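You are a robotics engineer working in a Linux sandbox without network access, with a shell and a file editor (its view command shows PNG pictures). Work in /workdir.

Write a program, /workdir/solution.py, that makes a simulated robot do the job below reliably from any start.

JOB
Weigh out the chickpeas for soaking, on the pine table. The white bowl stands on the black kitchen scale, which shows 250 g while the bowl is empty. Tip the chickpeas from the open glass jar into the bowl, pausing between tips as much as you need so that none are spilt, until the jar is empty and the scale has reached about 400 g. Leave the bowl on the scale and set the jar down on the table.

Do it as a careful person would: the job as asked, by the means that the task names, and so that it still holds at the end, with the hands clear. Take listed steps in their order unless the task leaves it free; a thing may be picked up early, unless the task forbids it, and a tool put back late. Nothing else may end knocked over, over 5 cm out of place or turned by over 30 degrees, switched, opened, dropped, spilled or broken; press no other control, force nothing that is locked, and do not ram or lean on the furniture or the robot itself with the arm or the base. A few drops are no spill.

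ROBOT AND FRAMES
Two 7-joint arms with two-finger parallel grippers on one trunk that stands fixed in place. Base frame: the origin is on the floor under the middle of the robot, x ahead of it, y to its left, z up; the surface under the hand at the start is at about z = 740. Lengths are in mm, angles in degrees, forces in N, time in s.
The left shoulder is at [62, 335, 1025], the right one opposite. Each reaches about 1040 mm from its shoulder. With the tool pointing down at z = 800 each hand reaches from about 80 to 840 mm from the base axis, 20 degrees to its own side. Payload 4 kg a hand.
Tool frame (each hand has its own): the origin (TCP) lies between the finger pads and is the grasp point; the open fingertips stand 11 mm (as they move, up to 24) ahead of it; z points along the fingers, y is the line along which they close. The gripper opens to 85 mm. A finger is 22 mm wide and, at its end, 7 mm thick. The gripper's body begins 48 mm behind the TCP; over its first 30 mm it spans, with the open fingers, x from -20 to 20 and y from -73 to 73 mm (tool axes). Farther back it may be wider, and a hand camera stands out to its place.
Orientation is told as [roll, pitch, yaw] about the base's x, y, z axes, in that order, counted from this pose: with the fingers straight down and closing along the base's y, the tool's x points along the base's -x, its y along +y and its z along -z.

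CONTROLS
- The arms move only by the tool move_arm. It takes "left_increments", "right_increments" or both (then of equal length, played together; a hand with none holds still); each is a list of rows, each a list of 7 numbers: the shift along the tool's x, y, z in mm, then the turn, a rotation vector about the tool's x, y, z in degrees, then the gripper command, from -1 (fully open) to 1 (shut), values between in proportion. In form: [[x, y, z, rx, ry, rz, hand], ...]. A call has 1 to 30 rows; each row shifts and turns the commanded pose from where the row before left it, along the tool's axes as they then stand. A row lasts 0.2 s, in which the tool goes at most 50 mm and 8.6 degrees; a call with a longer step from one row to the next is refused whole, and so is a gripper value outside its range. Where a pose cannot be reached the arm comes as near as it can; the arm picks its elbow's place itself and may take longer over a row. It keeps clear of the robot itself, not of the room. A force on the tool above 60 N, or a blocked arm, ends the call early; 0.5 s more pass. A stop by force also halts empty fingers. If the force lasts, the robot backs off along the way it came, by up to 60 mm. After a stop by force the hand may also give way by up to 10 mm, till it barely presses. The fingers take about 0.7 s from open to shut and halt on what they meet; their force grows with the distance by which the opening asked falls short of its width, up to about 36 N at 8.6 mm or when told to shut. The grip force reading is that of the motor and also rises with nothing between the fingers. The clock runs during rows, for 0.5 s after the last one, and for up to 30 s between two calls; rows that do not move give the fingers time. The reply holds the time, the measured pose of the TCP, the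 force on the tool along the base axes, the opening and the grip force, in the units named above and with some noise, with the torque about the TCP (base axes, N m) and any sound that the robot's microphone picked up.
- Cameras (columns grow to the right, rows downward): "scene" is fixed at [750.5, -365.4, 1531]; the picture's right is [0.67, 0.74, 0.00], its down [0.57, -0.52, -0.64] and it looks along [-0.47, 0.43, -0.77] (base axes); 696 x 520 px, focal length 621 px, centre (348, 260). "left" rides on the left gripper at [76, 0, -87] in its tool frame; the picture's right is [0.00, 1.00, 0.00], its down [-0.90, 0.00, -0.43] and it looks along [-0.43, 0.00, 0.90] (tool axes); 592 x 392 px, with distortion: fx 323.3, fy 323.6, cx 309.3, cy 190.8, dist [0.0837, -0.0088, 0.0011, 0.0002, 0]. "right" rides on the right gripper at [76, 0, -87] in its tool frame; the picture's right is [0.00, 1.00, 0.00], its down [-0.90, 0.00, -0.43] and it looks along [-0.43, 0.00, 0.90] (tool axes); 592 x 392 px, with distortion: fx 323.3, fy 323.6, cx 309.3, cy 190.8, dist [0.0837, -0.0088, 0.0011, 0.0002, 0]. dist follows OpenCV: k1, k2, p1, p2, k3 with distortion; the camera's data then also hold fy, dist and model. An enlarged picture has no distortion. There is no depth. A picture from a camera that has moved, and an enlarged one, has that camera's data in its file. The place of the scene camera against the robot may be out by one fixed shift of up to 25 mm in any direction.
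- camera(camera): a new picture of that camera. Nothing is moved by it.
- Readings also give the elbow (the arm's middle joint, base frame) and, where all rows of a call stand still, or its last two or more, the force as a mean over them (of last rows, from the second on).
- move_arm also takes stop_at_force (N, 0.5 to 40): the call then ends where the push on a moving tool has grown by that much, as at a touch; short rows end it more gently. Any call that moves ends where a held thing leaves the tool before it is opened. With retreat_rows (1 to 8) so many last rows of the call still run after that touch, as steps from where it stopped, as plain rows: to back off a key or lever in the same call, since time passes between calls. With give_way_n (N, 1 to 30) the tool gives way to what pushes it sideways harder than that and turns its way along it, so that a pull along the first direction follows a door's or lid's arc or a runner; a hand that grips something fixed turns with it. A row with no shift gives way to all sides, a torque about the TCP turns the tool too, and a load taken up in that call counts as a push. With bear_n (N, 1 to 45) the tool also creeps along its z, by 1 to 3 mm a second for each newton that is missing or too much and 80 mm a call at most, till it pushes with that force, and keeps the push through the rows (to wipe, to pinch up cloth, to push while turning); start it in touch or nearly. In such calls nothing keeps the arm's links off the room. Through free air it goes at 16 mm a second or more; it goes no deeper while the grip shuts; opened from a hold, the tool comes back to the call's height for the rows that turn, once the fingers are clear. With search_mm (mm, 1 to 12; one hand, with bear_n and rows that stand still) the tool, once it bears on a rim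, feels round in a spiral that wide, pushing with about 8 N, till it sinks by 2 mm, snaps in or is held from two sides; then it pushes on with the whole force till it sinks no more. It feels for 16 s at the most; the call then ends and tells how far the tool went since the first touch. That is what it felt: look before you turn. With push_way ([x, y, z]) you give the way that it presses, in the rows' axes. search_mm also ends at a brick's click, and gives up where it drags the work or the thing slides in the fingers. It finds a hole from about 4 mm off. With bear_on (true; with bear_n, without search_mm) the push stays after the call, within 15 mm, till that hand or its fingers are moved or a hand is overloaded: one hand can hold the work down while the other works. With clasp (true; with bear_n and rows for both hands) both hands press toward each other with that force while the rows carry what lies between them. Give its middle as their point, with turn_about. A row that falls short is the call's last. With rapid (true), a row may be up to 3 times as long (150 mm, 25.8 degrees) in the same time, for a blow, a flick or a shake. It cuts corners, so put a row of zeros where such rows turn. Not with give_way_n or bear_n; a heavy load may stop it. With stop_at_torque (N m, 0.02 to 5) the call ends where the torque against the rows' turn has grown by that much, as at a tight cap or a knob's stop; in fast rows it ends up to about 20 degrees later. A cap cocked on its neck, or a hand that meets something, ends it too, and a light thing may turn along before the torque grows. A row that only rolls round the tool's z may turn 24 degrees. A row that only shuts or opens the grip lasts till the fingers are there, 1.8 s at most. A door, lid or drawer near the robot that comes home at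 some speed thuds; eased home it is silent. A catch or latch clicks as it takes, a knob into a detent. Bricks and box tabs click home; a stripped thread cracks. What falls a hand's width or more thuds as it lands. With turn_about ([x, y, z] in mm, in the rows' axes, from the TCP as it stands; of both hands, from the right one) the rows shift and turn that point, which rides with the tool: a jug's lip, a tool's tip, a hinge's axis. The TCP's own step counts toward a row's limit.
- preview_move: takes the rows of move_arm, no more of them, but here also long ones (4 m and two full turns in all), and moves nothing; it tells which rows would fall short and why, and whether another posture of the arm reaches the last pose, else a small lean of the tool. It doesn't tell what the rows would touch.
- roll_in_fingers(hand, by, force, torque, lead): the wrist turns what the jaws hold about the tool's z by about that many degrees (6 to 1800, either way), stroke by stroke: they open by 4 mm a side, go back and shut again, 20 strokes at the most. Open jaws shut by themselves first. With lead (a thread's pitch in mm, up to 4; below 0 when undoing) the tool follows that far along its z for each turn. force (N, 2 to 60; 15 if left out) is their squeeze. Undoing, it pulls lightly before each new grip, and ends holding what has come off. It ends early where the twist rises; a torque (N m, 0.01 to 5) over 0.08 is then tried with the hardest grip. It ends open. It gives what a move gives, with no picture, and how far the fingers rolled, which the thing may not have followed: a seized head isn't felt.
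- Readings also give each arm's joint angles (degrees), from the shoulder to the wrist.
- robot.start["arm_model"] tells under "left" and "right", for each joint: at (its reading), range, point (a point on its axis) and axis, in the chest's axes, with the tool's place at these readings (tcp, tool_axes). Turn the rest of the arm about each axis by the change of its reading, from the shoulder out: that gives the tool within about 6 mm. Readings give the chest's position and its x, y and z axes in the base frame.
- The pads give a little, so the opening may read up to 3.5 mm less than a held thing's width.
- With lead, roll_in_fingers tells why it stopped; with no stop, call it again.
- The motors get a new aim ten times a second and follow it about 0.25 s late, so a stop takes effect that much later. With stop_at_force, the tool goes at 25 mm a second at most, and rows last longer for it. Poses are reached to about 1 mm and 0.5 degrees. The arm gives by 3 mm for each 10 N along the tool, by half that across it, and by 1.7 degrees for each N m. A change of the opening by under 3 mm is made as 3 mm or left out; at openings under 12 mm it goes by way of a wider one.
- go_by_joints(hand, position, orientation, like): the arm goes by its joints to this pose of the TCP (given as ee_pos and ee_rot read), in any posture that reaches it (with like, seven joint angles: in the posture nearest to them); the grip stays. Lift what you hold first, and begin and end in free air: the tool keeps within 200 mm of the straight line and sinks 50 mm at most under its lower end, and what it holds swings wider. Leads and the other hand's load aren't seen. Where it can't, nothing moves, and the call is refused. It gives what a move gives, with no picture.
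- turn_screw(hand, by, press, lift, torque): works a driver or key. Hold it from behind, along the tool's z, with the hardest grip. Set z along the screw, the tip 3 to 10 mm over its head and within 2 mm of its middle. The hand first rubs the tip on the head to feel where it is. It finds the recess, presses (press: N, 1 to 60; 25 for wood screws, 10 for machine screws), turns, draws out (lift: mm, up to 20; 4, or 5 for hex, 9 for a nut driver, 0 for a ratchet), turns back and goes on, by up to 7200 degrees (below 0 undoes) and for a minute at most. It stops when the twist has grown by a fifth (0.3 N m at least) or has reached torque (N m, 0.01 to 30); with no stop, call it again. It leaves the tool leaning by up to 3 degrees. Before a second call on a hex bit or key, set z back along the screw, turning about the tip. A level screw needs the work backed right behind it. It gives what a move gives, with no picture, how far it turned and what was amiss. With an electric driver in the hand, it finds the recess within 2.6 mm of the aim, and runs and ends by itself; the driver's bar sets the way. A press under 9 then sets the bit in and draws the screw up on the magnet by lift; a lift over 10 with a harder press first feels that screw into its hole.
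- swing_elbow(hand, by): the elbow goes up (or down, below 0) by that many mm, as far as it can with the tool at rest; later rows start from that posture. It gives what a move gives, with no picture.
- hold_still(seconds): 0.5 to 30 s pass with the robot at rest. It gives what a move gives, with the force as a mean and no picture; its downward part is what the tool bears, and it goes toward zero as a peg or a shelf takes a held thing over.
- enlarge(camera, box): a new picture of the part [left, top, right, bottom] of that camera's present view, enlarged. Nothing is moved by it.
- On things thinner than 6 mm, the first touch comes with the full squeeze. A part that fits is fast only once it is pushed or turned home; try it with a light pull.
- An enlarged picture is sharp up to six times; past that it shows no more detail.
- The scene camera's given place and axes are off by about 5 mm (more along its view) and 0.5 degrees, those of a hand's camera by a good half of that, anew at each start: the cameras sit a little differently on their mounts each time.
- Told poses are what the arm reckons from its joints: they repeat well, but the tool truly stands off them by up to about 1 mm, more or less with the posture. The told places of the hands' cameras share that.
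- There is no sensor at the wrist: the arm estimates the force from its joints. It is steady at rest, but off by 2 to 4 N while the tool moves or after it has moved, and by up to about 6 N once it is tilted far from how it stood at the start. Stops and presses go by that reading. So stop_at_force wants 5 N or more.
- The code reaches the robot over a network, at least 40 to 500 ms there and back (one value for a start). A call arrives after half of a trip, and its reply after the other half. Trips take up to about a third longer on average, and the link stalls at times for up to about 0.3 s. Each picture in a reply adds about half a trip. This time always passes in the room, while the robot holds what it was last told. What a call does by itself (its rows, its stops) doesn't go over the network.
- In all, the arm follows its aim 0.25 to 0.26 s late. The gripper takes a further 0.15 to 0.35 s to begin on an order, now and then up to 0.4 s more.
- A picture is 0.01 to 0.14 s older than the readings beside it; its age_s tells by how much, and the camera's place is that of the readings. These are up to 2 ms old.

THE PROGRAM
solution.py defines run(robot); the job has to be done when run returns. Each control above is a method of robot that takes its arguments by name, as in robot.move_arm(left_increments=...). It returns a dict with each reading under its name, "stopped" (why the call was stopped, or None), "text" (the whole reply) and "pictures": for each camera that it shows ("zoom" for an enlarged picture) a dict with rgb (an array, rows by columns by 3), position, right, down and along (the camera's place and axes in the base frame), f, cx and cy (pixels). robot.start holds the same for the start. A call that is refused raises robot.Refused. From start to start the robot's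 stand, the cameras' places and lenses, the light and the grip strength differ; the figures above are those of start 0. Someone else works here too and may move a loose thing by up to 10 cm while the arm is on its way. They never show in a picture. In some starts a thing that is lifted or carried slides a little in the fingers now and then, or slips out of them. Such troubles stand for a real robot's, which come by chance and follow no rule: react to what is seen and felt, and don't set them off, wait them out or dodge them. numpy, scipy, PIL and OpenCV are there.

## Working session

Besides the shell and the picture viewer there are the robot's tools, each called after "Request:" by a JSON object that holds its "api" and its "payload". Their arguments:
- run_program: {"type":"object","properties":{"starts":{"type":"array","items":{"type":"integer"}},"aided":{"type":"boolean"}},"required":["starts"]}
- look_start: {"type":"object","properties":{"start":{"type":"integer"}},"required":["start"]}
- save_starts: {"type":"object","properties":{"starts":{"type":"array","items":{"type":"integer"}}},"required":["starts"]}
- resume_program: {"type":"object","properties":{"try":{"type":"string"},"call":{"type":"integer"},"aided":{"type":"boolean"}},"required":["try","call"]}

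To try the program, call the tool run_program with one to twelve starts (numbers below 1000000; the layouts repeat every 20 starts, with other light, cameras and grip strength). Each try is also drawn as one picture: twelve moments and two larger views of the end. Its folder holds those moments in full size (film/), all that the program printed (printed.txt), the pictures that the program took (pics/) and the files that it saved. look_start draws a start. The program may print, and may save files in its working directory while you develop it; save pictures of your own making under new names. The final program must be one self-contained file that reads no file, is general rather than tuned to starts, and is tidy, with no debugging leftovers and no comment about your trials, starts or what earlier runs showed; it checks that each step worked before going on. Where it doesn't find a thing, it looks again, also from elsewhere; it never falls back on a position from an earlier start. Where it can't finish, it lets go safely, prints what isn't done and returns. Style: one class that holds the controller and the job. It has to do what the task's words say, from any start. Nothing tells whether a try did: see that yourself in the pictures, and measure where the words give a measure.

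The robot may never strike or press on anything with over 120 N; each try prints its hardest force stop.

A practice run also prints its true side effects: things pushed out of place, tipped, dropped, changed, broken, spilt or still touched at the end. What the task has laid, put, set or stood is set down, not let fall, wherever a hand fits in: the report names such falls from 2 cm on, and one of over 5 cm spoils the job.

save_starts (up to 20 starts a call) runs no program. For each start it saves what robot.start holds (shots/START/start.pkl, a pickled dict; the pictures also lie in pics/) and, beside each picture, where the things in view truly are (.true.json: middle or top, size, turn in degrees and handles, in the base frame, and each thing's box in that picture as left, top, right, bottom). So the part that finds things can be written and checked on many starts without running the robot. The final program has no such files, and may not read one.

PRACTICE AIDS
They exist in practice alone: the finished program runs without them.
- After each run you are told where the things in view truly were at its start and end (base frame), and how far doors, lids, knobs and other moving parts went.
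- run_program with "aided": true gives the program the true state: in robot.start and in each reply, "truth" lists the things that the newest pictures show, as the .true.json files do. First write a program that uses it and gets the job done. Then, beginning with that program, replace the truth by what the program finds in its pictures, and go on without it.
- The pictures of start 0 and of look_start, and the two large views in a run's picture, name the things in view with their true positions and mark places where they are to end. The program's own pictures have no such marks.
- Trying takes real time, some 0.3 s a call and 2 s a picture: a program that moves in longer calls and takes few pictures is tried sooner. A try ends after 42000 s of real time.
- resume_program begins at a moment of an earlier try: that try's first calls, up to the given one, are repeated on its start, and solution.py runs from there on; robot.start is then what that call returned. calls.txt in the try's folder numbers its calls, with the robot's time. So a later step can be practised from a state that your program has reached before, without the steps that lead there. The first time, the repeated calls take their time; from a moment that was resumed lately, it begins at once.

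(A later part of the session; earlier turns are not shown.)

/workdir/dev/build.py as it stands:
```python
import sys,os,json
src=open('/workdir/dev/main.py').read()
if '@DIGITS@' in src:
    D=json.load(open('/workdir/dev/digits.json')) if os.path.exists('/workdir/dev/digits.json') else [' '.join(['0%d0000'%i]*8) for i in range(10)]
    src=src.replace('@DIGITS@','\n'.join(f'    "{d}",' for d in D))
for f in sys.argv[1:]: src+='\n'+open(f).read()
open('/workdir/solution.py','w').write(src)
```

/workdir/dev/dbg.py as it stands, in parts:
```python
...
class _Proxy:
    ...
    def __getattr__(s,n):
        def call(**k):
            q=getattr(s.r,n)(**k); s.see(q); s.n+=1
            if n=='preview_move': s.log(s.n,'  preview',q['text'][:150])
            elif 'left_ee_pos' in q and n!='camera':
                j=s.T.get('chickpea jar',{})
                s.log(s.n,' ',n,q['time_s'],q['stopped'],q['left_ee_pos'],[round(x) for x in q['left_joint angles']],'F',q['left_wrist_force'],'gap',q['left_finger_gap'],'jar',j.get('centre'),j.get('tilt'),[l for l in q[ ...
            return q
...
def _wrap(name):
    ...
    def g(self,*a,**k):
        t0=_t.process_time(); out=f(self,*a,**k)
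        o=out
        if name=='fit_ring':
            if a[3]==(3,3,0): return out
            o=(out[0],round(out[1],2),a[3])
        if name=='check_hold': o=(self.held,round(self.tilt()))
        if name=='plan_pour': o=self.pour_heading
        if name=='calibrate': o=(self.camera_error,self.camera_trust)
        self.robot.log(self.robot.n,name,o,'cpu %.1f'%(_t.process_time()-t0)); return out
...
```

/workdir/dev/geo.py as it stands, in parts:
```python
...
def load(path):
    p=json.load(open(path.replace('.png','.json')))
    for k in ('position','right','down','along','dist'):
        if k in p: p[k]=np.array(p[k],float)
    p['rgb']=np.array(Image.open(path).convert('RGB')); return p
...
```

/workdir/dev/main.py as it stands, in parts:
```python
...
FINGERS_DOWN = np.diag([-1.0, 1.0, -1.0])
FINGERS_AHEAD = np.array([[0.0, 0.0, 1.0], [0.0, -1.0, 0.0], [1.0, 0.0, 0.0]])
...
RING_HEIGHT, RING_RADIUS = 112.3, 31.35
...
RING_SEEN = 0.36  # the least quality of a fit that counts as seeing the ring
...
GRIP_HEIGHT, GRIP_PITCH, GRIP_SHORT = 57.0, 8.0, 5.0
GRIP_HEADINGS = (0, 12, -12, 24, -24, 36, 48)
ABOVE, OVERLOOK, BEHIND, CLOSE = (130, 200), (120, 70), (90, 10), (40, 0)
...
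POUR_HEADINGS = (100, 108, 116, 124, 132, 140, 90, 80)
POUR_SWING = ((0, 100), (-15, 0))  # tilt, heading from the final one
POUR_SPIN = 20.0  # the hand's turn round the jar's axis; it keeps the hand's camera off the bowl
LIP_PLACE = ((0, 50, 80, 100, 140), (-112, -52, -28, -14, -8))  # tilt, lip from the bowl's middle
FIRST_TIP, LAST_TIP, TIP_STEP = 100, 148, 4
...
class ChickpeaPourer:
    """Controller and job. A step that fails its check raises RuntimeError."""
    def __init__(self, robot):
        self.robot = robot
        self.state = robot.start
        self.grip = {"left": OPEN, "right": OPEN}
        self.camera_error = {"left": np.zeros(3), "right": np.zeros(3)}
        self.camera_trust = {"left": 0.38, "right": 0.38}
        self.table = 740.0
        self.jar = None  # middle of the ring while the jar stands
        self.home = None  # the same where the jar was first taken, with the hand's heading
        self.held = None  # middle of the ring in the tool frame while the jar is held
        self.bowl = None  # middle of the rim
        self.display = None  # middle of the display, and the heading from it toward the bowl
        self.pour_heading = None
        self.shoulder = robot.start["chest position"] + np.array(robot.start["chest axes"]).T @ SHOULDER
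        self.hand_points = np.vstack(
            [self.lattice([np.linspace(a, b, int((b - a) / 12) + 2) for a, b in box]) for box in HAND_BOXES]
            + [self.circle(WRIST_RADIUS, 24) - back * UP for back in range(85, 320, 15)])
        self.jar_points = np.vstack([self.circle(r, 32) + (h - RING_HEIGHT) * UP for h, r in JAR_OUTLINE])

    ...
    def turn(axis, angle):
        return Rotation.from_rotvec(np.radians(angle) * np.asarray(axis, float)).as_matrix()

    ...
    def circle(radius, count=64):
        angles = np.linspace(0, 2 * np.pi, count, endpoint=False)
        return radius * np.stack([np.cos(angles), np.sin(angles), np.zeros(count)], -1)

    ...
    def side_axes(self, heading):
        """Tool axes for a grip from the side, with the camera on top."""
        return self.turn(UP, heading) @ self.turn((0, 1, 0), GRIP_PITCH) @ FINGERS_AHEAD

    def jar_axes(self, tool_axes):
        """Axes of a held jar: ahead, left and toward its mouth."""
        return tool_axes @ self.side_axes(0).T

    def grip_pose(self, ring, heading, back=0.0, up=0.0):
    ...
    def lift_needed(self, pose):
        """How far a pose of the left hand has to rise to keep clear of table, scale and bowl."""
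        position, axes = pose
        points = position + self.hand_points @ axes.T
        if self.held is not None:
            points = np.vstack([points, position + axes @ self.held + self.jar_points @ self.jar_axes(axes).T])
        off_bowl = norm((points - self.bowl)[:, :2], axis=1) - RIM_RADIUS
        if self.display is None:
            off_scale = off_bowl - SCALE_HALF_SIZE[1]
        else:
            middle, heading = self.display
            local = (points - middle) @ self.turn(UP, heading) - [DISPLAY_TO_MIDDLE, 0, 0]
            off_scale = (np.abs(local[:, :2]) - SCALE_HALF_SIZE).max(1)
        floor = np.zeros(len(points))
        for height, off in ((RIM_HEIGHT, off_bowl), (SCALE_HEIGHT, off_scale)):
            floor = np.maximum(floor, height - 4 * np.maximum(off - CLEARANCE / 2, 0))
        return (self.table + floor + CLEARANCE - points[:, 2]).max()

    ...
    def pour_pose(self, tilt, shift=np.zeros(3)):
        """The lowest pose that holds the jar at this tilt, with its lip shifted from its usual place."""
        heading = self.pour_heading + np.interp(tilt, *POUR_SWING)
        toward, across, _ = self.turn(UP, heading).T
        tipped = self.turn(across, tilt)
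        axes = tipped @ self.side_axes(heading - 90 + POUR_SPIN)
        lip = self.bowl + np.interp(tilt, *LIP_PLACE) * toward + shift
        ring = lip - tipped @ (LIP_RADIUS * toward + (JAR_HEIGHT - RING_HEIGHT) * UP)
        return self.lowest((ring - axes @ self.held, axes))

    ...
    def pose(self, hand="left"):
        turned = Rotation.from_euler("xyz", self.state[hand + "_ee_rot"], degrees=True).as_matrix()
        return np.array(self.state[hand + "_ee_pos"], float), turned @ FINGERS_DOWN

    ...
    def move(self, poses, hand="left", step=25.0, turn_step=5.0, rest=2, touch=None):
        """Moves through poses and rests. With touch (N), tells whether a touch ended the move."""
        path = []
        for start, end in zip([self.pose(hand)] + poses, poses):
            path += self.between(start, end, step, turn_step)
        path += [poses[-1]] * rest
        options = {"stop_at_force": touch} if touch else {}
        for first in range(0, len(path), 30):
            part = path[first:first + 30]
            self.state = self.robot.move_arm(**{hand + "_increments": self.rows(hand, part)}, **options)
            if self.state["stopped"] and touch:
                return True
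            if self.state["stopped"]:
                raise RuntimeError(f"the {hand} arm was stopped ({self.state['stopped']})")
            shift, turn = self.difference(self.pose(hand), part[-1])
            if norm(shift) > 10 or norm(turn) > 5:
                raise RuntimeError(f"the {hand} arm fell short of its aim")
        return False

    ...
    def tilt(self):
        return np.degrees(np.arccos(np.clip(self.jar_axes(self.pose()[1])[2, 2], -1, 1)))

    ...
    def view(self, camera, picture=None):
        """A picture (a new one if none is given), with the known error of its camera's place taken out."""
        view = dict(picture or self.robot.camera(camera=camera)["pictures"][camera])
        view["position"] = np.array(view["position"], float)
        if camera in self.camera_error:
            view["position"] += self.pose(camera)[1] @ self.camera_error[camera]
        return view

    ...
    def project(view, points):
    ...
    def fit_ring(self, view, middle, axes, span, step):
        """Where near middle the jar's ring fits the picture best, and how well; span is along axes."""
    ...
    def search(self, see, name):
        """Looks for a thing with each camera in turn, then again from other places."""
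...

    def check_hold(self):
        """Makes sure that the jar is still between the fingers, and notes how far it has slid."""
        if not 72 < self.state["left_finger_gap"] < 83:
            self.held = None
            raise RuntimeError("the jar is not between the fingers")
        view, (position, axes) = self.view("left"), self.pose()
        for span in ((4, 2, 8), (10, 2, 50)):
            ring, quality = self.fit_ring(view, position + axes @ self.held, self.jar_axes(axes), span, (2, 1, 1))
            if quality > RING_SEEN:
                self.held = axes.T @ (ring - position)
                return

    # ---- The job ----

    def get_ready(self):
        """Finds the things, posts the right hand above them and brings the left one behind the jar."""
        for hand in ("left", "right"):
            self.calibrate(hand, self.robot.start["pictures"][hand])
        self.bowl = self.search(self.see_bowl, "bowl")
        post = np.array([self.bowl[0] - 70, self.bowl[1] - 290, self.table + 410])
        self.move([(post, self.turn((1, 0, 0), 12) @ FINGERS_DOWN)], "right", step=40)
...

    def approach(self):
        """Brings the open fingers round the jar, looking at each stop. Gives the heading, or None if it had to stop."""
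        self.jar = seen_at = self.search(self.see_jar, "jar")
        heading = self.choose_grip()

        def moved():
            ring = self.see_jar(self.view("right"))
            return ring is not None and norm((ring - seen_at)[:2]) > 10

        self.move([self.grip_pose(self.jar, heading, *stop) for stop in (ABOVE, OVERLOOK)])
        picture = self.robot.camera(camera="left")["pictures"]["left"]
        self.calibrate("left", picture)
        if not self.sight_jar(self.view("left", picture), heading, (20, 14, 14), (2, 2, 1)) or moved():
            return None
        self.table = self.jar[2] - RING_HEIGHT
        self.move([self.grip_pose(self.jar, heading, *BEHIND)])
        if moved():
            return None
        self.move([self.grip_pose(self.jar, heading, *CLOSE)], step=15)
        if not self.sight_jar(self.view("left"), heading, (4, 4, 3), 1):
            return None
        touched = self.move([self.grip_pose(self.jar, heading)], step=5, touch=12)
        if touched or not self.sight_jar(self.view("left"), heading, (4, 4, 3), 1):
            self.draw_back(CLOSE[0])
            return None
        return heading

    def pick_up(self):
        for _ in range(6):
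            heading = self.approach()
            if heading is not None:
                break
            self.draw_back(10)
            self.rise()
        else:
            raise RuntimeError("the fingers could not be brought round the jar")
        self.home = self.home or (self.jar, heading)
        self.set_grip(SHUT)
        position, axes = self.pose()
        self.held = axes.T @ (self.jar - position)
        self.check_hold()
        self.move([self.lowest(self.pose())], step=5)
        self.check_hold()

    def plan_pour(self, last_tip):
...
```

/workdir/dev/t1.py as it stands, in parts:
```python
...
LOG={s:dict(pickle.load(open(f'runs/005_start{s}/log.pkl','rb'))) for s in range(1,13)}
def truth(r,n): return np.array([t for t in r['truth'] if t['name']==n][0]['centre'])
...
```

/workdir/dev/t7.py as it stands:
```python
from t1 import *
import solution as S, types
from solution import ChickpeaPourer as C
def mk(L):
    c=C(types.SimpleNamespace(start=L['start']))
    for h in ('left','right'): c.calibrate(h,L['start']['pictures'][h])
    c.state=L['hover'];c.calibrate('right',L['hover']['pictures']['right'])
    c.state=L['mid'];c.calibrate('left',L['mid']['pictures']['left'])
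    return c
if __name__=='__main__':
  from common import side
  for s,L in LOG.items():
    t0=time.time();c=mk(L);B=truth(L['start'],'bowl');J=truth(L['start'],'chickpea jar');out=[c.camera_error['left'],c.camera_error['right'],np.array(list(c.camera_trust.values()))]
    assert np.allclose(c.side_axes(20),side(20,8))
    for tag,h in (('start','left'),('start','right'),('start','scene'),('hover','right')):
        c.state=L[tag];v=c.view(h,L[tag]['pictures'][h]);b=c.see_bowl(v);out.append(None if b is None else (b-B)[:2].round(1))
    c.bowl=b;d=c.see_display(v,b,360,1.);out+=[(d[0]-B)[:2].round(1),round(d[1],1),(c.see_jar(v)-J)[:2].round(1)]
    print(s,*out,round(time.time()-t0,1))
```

```bash
cd /workdir; python3 - <<'E'
s=open('dev/main.py').read()
def rep(a,b):
    global s
    assert s.count(a)==1,a
    s=s.replace(a,b)
rep("POUR_SWING = ((0, 100), (-15, 0))  # tilt, heading from the final one\n","UPRIGHT_HEADING = 88.0  # from this the pour swings to its own heading as the jar tilts\n")
rep("self.pour_heading + np.interp(tilt, *POUR_SWING)","np.interp(tilt, (0, FIRST_TIP), (UPRIGHT_HEADING, self.pour_heading))")
rep("GRIP_HEADINGS =","MOST_SLIDE = 20.0  # a jar that hangs lower than this in the fingers is gripped anew\nGRIP_HEADINGS =")
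rep('''        self.held = None  # middle of the ring in the tool frame while the jar is held
''','''        self.held = None  # middle of the ring in the tool frame while the jar is held
        self.lean = np.zeros(3)  # the held jar's turn from how it was gripped, as a rotation vector
''')
rep('''    def jar_axes(self, tool_axes):
        """Axes of a held jar: ahead, left and toward its mouth."""
        return tool_axes @ self.side_axes(0).T
''','''    def jar_axes(self, tool_axes, lean=np.zeros(3)):
        """Axes of a held jar: ahead, left and toward its mouth."""
        return tool_axes @ self.side_axes(0).T @ self.turn(lean, 1)
''')
rep('''            points = np.vstack([points, position + axes @ self.held + self.jar_points @ self.jar_axes(axes).T])
''','''            jar = position + axes @ self.held + self.jar_points @ self.jar_axes(axes, self.lean).T
            points = np.vstack([points, jar])
''')
a=s.index("        view, (position, axes) = self.view(\"left\"), self.pose()");b=s.index("    # ---- The job")
s=s[:a]+'''        view, (position, axes) = self.view("left"), self.pose()

        def fit(ring, lean, span):
            return *self.fit_ring(view, ring, self.jar_axes(axes, lean), span, (2, 1, 1)), lean

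        ring, quality, lean = fit(position + axes @ self.held, self.lean, (8, 3, 30))
        for change in ((3, 0, 0), (0, 3, 0)) * 2:
            fits = [fit(ring, lean + sign * np.array(change), (4, 1, 2)) for sign in (1, -1)]
            ring, quality, lean = max([(ring, quality, lean), *fits], key=lambda found: found[1])
        if quality > RING_SEEN:
            self.held, self.lean = axes.T @ (ring - position), lean

'''+s[b:]
rep('''        self.held = axes.T @ (self.jar - position)
        self.check_hold()''','''        self.held, self.lean = axes.T @ (self.jar - position), np.zeros(3)
        self.check_hold()''')
rep('''            self.check_hold()
            bowl = self.see_bowl''','''            self.check_hold()
            if self.held[0] < RING_HEIGHT - GRIP_HEIGHT - MOST_SLIDE:
                raise RuntimeError("the jar has slid too far in the fingers")
            bowl = self.see_bowl''')
open('dev/main.py','w').write(s)
d=open('dev/dbg.py').read()
d=d.replace("if a[3]==(3,3,0): return out","if a[3] in ((3,3,0),(4,1,2)): return out").replace("o=(self.held,round(self.tilt()))","o=(self.held,self.lean,round(self.tilt()))")
open('dev/dbg.py','w').write(d)
E
python3 dev/build.py; cat > dev/t14.py <<'E'
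from t7 import *
import re,glob
from geo import load
from scipy.spatial.transform import Rotation as Rot
class R:
    def camera(s,camera): return {'pictures':{'left':s.p}}
for s,L in LOG.items():
    c=mk(L);c.robot=R();c.state=L['shut'];P,A=c.pose();c.held=A.T@(truth(L['shut'],'chickpea jar')+[0,0,48.3]-P);out=[];t0=time.time()
    for tag in ('shut','tilt0','tilt60','tilt100','tilt120','tilt150','back'):
        c.state=L[tag];c.robot.p=L[tag]['pictures']['left'];c.check_hold();P,A=c.pose();JA=c.jar_axes(A,c.lean)
        e=JA.T@(P+A@c.held-48.3*JA[:,2]-truth(L[tag],'chickpea jar'))
        out.append(f'{e.round(0).astype(int)}{c.lean[:2].astype(int)}')
    print(s,*out,round((time.time()-t0)/7,2))
# the slippery run
txt=open('runs/013_start3/dbg.txt').read().split('\n')
c=mk(LOG[3]);c.robot=R();mv=None
for l in txt:
    if 'move_arm' in l: mv=l
    if 'approach' in l: c.held=np.array([55.4,0,-3.]);c.lean=np.zeros(3)
    if 'check_hold' in l:
        n=int(l.split()[0]);f=[g for g in glob.glob('runs/013_start3/pics/*left.png') if abs(int(g.split('/')[-1][:3])-n)<=0]
        if not f: print(n,'no picture');continue
        p=load(f[0]);c.robot.p=p
        P=np.array(eval(re.search(r'(\[[-0-9., ]+\])',mv).group(1)))
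        p0=LOG[3]['start']['pictures']['left'];A0=pose(LOG[3]['start'],'left')[1];K=lambda q:np.c_[q['right'],q['down'],q['along']]
        A=K(p)@K(p0).T@A0
        c.state={'left_ee_pos':P,'left_ee_rot':Rot.from_matrix(A@S.FINGERS_DOWN.T).as_euler('xyz',degrees=True),'left_finger_gap':79}
        c.check_hold();JA=c.jar_axes(A,c.lean);print(n,c.held,c.lean,P+A@c.held-48.3*JA[:,2],mv[mv.index('jar'):][:35])
E
python3 dev/t14.py; ls runs/013_start3/pics | grep left.png | tr '\n' ' '
```

```text
1 [0 0 0][0 0] [0 1 0][0 0] [0 0 0][0 0] [-1  0  1][0 0] [0 0 0][0 0] [0 0 0][0 0] [ 0  0 -1][0 0] 0.62
2 [-2 -3  0][0 0] [-1 -1  0][0 0] [-2  0 -1][0 0] [-2  0 -2][0 0] [-2  1 -1][0 0] [-2  1  0][0 0] [-1 -2  0][0 0] 0.64
3 [ 0  0 -1][0 0] [0 1 0][0 0] [-1  0  1][0 0] [-2  0  1][0 0] [-1  0  1][0 0] [-1  0  0][0 0] [0 0 0][0 0] 0.64
4 [-1  0  0][0 0] [-1  0  0][0 0] [-3 -1  0][0 0] [-2  0  0][0 0] [-2  0  1][0 0] [-2  0  0][0 0] [-3  0  1][0 0] 0.51
5 [-1  1  0][0 0] [0 0 0][0 0] [0 1 0][0 0] [-2  1  0][0 0] [-4  0  1][0 0] [ 4  1 -2][ 0 -3] [-2  0  0][0 0] 0.65
6 [0 0 0][0 0] [0 1 1][0 0] [0 1 0][0 0] [0 0 0][0 0] [-1  1  0][0 0] [0 0 0][0 0] [0 0 0][0 0] 0.63
7 [-1  0  1][0 0] [-1  0  1][0 0] [-1 -1  1][0 0] [-1 -1  0][0 0] [-1 -1  0][0 0] [-1 -1  0][0 0] [0 0 1][0 0] 0.58
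8 [0 0 1][0 0] [0 1 1][0 0] [ 0 -1  0][0 0] [-1 -1  0][0 0] [ 0 -1 -1][0 0] [-1 -1 -1][0 0] [0 0 1][0 0] 0.47
9 [1 0 0][0 0] [1 0 0][0 0] [ 0 -1  0][0 0] [ 0 -1  0][0 0] [-1  0  0][0 0] [-1 -1  0][0 0] [1 0 1][0 0] 0.46
10 [-1 -1 -1][0 0] [-1 -1  0][0 0] [-3  0 -1][0 0] [-3  0  0][0 0] [-1  1  0][0 0] [-2  1  0][0 0] [-1 -1  0][0 0] 0.47
11 [ 0  1 -1][0 0] [ 0  0 -1][0 0] [ 0  1 -1][0 0] [-1  1  0][0 0] [ 0 -1  0][0 0] [0 0 0][0 0] [ 0  0 -1][0 0] 0.57
12 [-1 -1 -1][0 0] [ 0  0 -1][0 0] [-1  0  0][0 0] [-1  0  0][0 0] [-1  0  0][0 0] [-1 -1  0][0 0] [ 0  0 -1][0 0] 0.46
22 no picture
24 no picture
80 no picture
82 no picture
101 no picture
103 no picture
113 no picture
115 no picture
134 no picture
136 no picture
146 no picture
148 no picture
167 no picture
169 no picture
179 [55.4  0.  -3. ] [0. 0. 0.] [535.96 -98.19 825.57] jar [537.0, -97.0, 808.0] 6 []
181 no picture
000_left.png 002_left.png 014_left.png 020_left.png 023_left.png 025_left.png 027_left.png 104_left.png 106_left.png 110_left.png 117_left.png 122_left.png 125_left.png 127_left.png 129_left.png 141_left.png 143_left.png 147_left.png 154_left.png 159_left.png 161_left.png 164_left.png 166_left.png 177_left.png 179_left.png 184_left.png 190_left.png 195_left.png 198_left.png 200_left.png 202_left.png 213_left.png 215_left.png 220_left.png 
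```

```bash
cd /workdir; python3 - <<'E'
s=open('dev/t14.py').read()
s=s.replace("for s,L in LOG.items():","for s,L in {}.items():").replace("[:3])-n)<=0]","[:3])-MAP[n])<=0]").replace("class R:","MAP={22:25,24:27,80:104,82:106,101:127,103:129,113:141,115:143,134:164,136:166,146:177,148:179,167:200,169:202,179:213,181:215}\nclass R:")
s=s.replace("c.held=np.array([55.4,0,-3.]);","c.held=np.array([55.4,0,-3.]);")
open('dev/t14.py','w').write(s)
E
python3 dev/t14.py
```

```text
22 [55.45  0.12 -3.51] [0. 0. 0.] [ 530.31 -159.21  803.42] jar [530.0, -159.0, 804.0] 0 []
24 [55.79  0.12 -3.81] [0. 0. 0.] [ 529.57 -159.11  814.39] jar [530.0, -159.0, 815.0] 0 []
80 [ 40.2    0.37 -11.54] [ 0. -6.  0.] [ 529.84 -101.64  805.98] jar [529.0, -102.0, 806.0] 4 []
82 [ 40.14  -0.13 -11.27] [ 0. -6.  0.] [ 523.03 -157.77  805.68] jar [522.0, -158.0, 806.0] 4 []
101 [55.03 -0.12 -4.72] [0. 0. 0.] [ 526.22 -156.12  803.84] jar [527.0, -157.0, 804.0] 0 []
103 [54.91 -0.12 -4.7 ] [0. 0. 0.] [ 526.82 -156.12  814.01] jar [528.0, -157.0, 814.0] 0 []
113 [48.01  2.56 -3.48] [3. 0. 0.] [535.14 -97.5  807.  ] jar [537.0, -97.0, 806.0] 4 []
115 [47.85  2.31 -4.72] [3. 0. 0.] [ 525.99 -159.39  812.58] jar [529.0, -160.0, 812.0] 4 []
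134 [55.49 -0.13 -3.26] [0. 0. 0.] [ 528.69 -154.91  803.7 ] jar [529.0, -155.0, 804.0] 0 []
136 [55.24  0.25 -3.23] [0. 0. 0.] [ 528.8  -155.78  814.55] jar [530.0, -156.0, 815.0] 0 []
146 [57.42 -0.   -6.57] [0. 0. 0.] [530.59 -98.03 817.27] jar [532.0, -98.0, 817.0] 1 []
148 [56.91 -0.12 -5.74] [0. 0. 0.] [ 526.36 -159.46  813.95] jar [528.0, -160.0, 814.0] 1 []
167 [55.53  0.12 -4.79] [0. 0. 0.] [ 528.4  -159.92  803.95] jar [529.0, -160.0, 804.0] 0 []
169 [44.02  0.25 -3.17] [0. 0. 0.] [ 528.38 -159.96  804.03] jar [529.0, -160.0, 804.0] 0 []
179 [37.24  2.1  -3.7 ] [ 3. -6.  0.] [537.39 -96.09 808.  ] jar [537.0, -97.0, 808.0] 6 []
181 [36.98  0.1  -4.66] [ 3. -6.  0.] [ 529.13 -157.16  815.18] jar [530.0, -160.0, 815.0] 6 []
```

```bash
cd /workdir; cat > dev/stereo.py <<'E'
def run(robot):
    c=ChickpeaPourer(_Proxy(robot)); c.run()
    if c.held is not None or c.bowl is None: return
    A=c.turn((0,1,0),30)@FINGERS_AHEAD; out=[]
    for dy in (-70,10):
        c.move([(np.array([c.bowl[0]-90,c.bowl[1]+dy,975.]),A)],step=35,turn_step=7,rest=3)
        v=c.view('left'); u=c.project(v,c.bowl+c.circle(85)); box=np.clip([u.min(0),u.max(0)],0,[592,392]).astype(int).ravel().tolist()
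        out.append(c.view('left',robot.enlarge(camera='left',box=box)['pictures']['zoom']))
    _p.dump((out,c.bowl),open('stereo.pkl','wb'))
E
python3 dev/build.py dev/dbg.py dev/stereo.py; python3 -c "import solution"
```

```text
(no output)
```

Request:
{"api": "run_program", "payload": {"starts": [10,13,14,15,16,17,18,19]}}

```text
start 10: the program ran to its end; ended at 155 s after 84 calls; force stops 0; side effects: none; picture: runs/014_start10/film.png
truly, at the start (base frame, mm): chickpea jar middle [530.0, -60.0, 804.0], turned -90.0 degrees; bowl middle [548.0, 150.0, 781.0], turned -90.0 degrees; kitchen scale tare button middle [444.0, 95.0, 759.0], slid to -0.0 (shut 0.0, open 2.0)
truly, at the end (base frame, mm): chickpea jar middle [527.0, -60.0, 804.0], turned -99.0 degrees; bowl middle [548.0, 150.0, 781.0], turned -90.0 degrees; kitchen scale tare button middle [444.0, 95.0, 759.0], slid to -0.0 (shut 0.0, open 2.0); kitchen scale middle [530.0, 150.0, 749.0], turned -90.0 degrees
truly, parts that move: kitchen scale tare button slides from 0 (shut) to 2 (open) mm: -0 at the start, -0 to -0 on the way, -0 at the end
At first the scale shows 250 g.
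The scale shows 400 g; the jar looks empty.
Done: the chickpeas are weighed out and the empty jar stands on the table.

start 13: the program ran to its end; ended at 150 s after 84 calls; force stops 0; side effects: none; picture: runs/014_start13/film.png
truly, at the start (base frame, mm): chickpea jar middle [530.0, -60.0, 804.0], turned -90.0 degrees; bowl middle [548.0, 150.0, 781.0], turned -90.0 degrees; kitchen scale tare button middle [444.0, 95.0, 759.0], slid to -0.0 (shut 0.0, open 2.0); kitchen scale middle [530.0, 150.0, 749.0], turned -90.0 degrees
truly, at the end (base frame, mm): chickpea jar middle [529.0, -59.0, 804.0], turned -89.0 degrees; bowl middle [548.0, 150.0, 781.0], turned -90.0 degrees; kitchen scale tare button middle [444.0, 95.0, 759.0], slid to -0.0 (shut 0.0, open 2.0); kitchen scale middle [530.0, 150.0, 749.0], turned -90.0 degrees
truly, parts that move: kitchen scale tare button slides from 0 (shut) to 2 (open) mm: -0 at the start, -0 to -0 on the way, -0 at the end
At first the scale shows 250 g.
The scale shows 400 g; the jar looks empty.
Done: the chickpeas are weighed out and the empty jar stands on the table.

start 14: the program ran to its end; ended at 155 s after 84 calls; force stops 0; side effects: none; picture: runs/014_start14/film.png
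truly, at the start (base frame, mm): chickpea jar middle [530.0, -110.0, 804.0], turned -90.0 degrees; bowl middle [548.0, 100.0, 781.0], turned -90.0 degrees; kitchen scale tare button middle [444.0, 45.0, 759.0], slid to -0.0 (shut 0.0, open 2.0); kitchen scale middle [530.0, 100.0, 749.0], turned -90.0 degrees
truly, at the end (base frame, mm): chickpea jar middle [530.0, -109.0, 804.0], turned -90.0 degrees; bowl middle [548.0, 100.0, 781.0], turned -90.0 degrees; kitchen scale tare button middle [444.0, 45.0, 759.0], slid to -0.0 (shut 0.0, open 2.0); kitchen scale middle [530.0, 100.0, 749.0], turned -90.0 degrees
truly, parts that move: kitchen scale tare button slides from 0 (shut) to 2 (open) mm: -0 at the start, -0 to -0 on the way, -0 at the end
At first the scale shows 250 g.
The scale shows 400 g; the jar looks empty.
Done: the chickpeas are weighed out and the empty jar stands on the table.

start 15: the program ran to its end; ended at 144 s after 85 calls; force stops 0; side effects: none; picture: runs/014_start15/film.png
truly, at the start (base frame, mm): chickpea jar middle [530.0, -110.0, 804.0], turned -90.0 degrees; bowl middle [548.0, 100.0, 781.0], turned -90.0 degrees; kitchen scale tare button middle [444.0, 45.0, 759.0], slid to -0.0 (shut 0.0, open 2.0); kitchen scale middle [530.0, 100.0, 749.0], turned -90.0 degrees
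truly, at the end (base frame, mm): chickpea jar middle [527.0, -110.0, 804.0], turned -102.0 degrees; bowl middle [548.0, 100.0, 781.0], turned -90.0 degrees; kitchen scale tare button middle [444.0, 45.0, 759.0], slid to -0.0 (shut 0.0, open 2.0); kitchen scale middle [530.0, 100.0, 749.0], turned -90.0 degrees
truly, parts that move: kitchen scale tare button slides from 0 (shut) to 2 (open) mm: -0 at the start, -0 to -0 on the way, -0 at the end
At first the scale shows 250 g.
The scale shows 400 g; the jar looks empty.
Done: the chickpeas are weighed out and the empty jar stands on the table.

start 16: the program ran to its end; ended at 166 s after 84 calls; force stops 0; side effects: none; picture: runs/014_start16/film.png
truly, at the start (base frame, mm): chickpea jar middle [530.0, -110.0, 804.0], turned -90.0 degrees; bowl middle [548.0, 100.0, 781.0], turned -90.0 degrees; kitchen scale tare button middle [444.0, 45.0, 759.0], slid to -0.0 (shut 0.0, open 2.0); kitchen scale middle [530.0, 100.0, 749.0], turned -90.0 degrees
truly, at the end (base frame, mm): chickpea jar middle [520.0, -109.0, 804.0], turned -104.0 degrees; bowl middle [548.0, 100.0, 781.0], turned -90.0 degrees; kitchen scale tare button middle [444.0, 45.0, 759.0], slid to -0.0 (shut 0.0, open 2.0); kitchen scale middle [530.0, 100.0, 749.0], turned -90.0 degrees
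truly, parts that move: kitchen scale tare button slides from 0 (shut) to 2 (open) mm: -0 at the start, -0 to -0 on the way, -0 at the end
At first the scale shows 250 g.
The scale shows 400 g; the jar looks empty.
Done: the chickpeas are weighed out and the empty jar stands on the table.

start 17: the program ran to its end; ended at 275 s after 157 calls; force stops 0; side effects: none; picture: runs/014_start17/film.png
truly, at the start (base frame, mm): chickpea jar middle [530.0, -110.0, 804.0], turned -90.0 degrees; bowl middle [548.0, 100.0, 781.0], turned -90.0 degrees; kitchen scale tare button middle [444.0, 45.0, 759.0], slid to -0.0 (shut 0.0, open 2.0)
truly, at the end (base frame, mm): chickpea jar middle [529.0, -112.0, 804.0], turned -90.0 degrees; bowl middle [548.0, 100.0, 781.0], turned -90.0 degrees; kitchen scale tare button middle [444.0, 45.0, 759.0], slid to -0.0 (shut 0.0, open 2.0); kitchen scale middle [530.0, 100.0, 749.0], turned -90.0 degrees
truly, parts that move: kitchen scale tare button slides from 0 (shut) to 2 (open) mm: -0 at the start, -0 to -0 on the way, -0 at the end
At first the scale shows 250 g.
The scale shows 398 g; the jar looks not empty.
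The scale shows 400 g; the jar looks empty.
Done: the chickpeas are weighed out and the empty jar stands on the table.

start 18: the program ran to its end; ended at 162 s after 84 calls; force stops 0; side effects: none; picture: runs/014_start18/film.png
truly, at the start (base frame, mm): chickpea jar middle [530.0, -110.0, 804.0], turned -90.0 degrees; bowl middle [548.0, 100.0, 781.0], turned -90.0 degrees; kitchen scale tare button middle [444.0, 45.0, 759.0], slid to -0.0 (shut 0.0, open 2.0); kitchen scale middle [530.0, 100.0, 749.0], turned -90.0 degrees
truly, at the end (base frame, mm): chickpea jar middle [527.0, -111.0, 804.0], turned -99.0 degrees; bowl middle [548.0, 100.0, 781.0], turned -90.0 degrees; kitchen scale tare button middle [444.0, 45.0, 759.0], slid to -0.0 (shut 0.0, open 2.0); kitchen scale middle [530.0, 100.0, 749.0], turned -90.0 degrees
truly, parts that move: kitchen scale tare button slides from 0 (shut) to 2 (open) mm: -0 at the start, -0 to -0 on the way, -0 at the end
At first the scale shows 250 g.
The scale shows 400 g; the jar looks empty.
Done: the chickpeas are weighed out and the empty jar stands on the table.

start 19: the program ran to its end; ended at 151 s after 84 calls; force stops 0; side effects: none; picture: runs/014_start19/film.png
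truly, at the start (base frame, mm): chickpea jar middle [530.0, -110.0, 804.0], turned -90.0 degrees; bowl middle [548.0, 100.0, 781.0], turned -90.0 degrees; kitchen scale tare button middle [444.0, 45.0, 759.0], slid to -0.0 (shut 0.0, open 2.0); kitchen scale middle [530.0, 100.0, 749.0], turned -90.0 degrees
truly, at the end (base frame, mm): chickpea jar middle [530.0, -111.0, 804.0], turned -90.0 degrees; bowl middle [548.0, 100.0, 781.0], turned -90.0 degrees; kitchen scale tare button middle [444.0, 45.0, 759.0], slid to -0.0 (shut 0.0, open 2.0); kitchen scale middle [530.0, 100.0, 749.0], turned -90.0 degrees
truly, parts that move: kitchen scale tare button slides from 0 (shut) to 2 (open) mm: -0 at the start, -0 to -0 on the way, -0 at the end
At first the scale shows 250 g.
The scale shows 400 g; the jar looks empty.
Done: the chickpeas are weighed out and the empty jar stands on the table.
```

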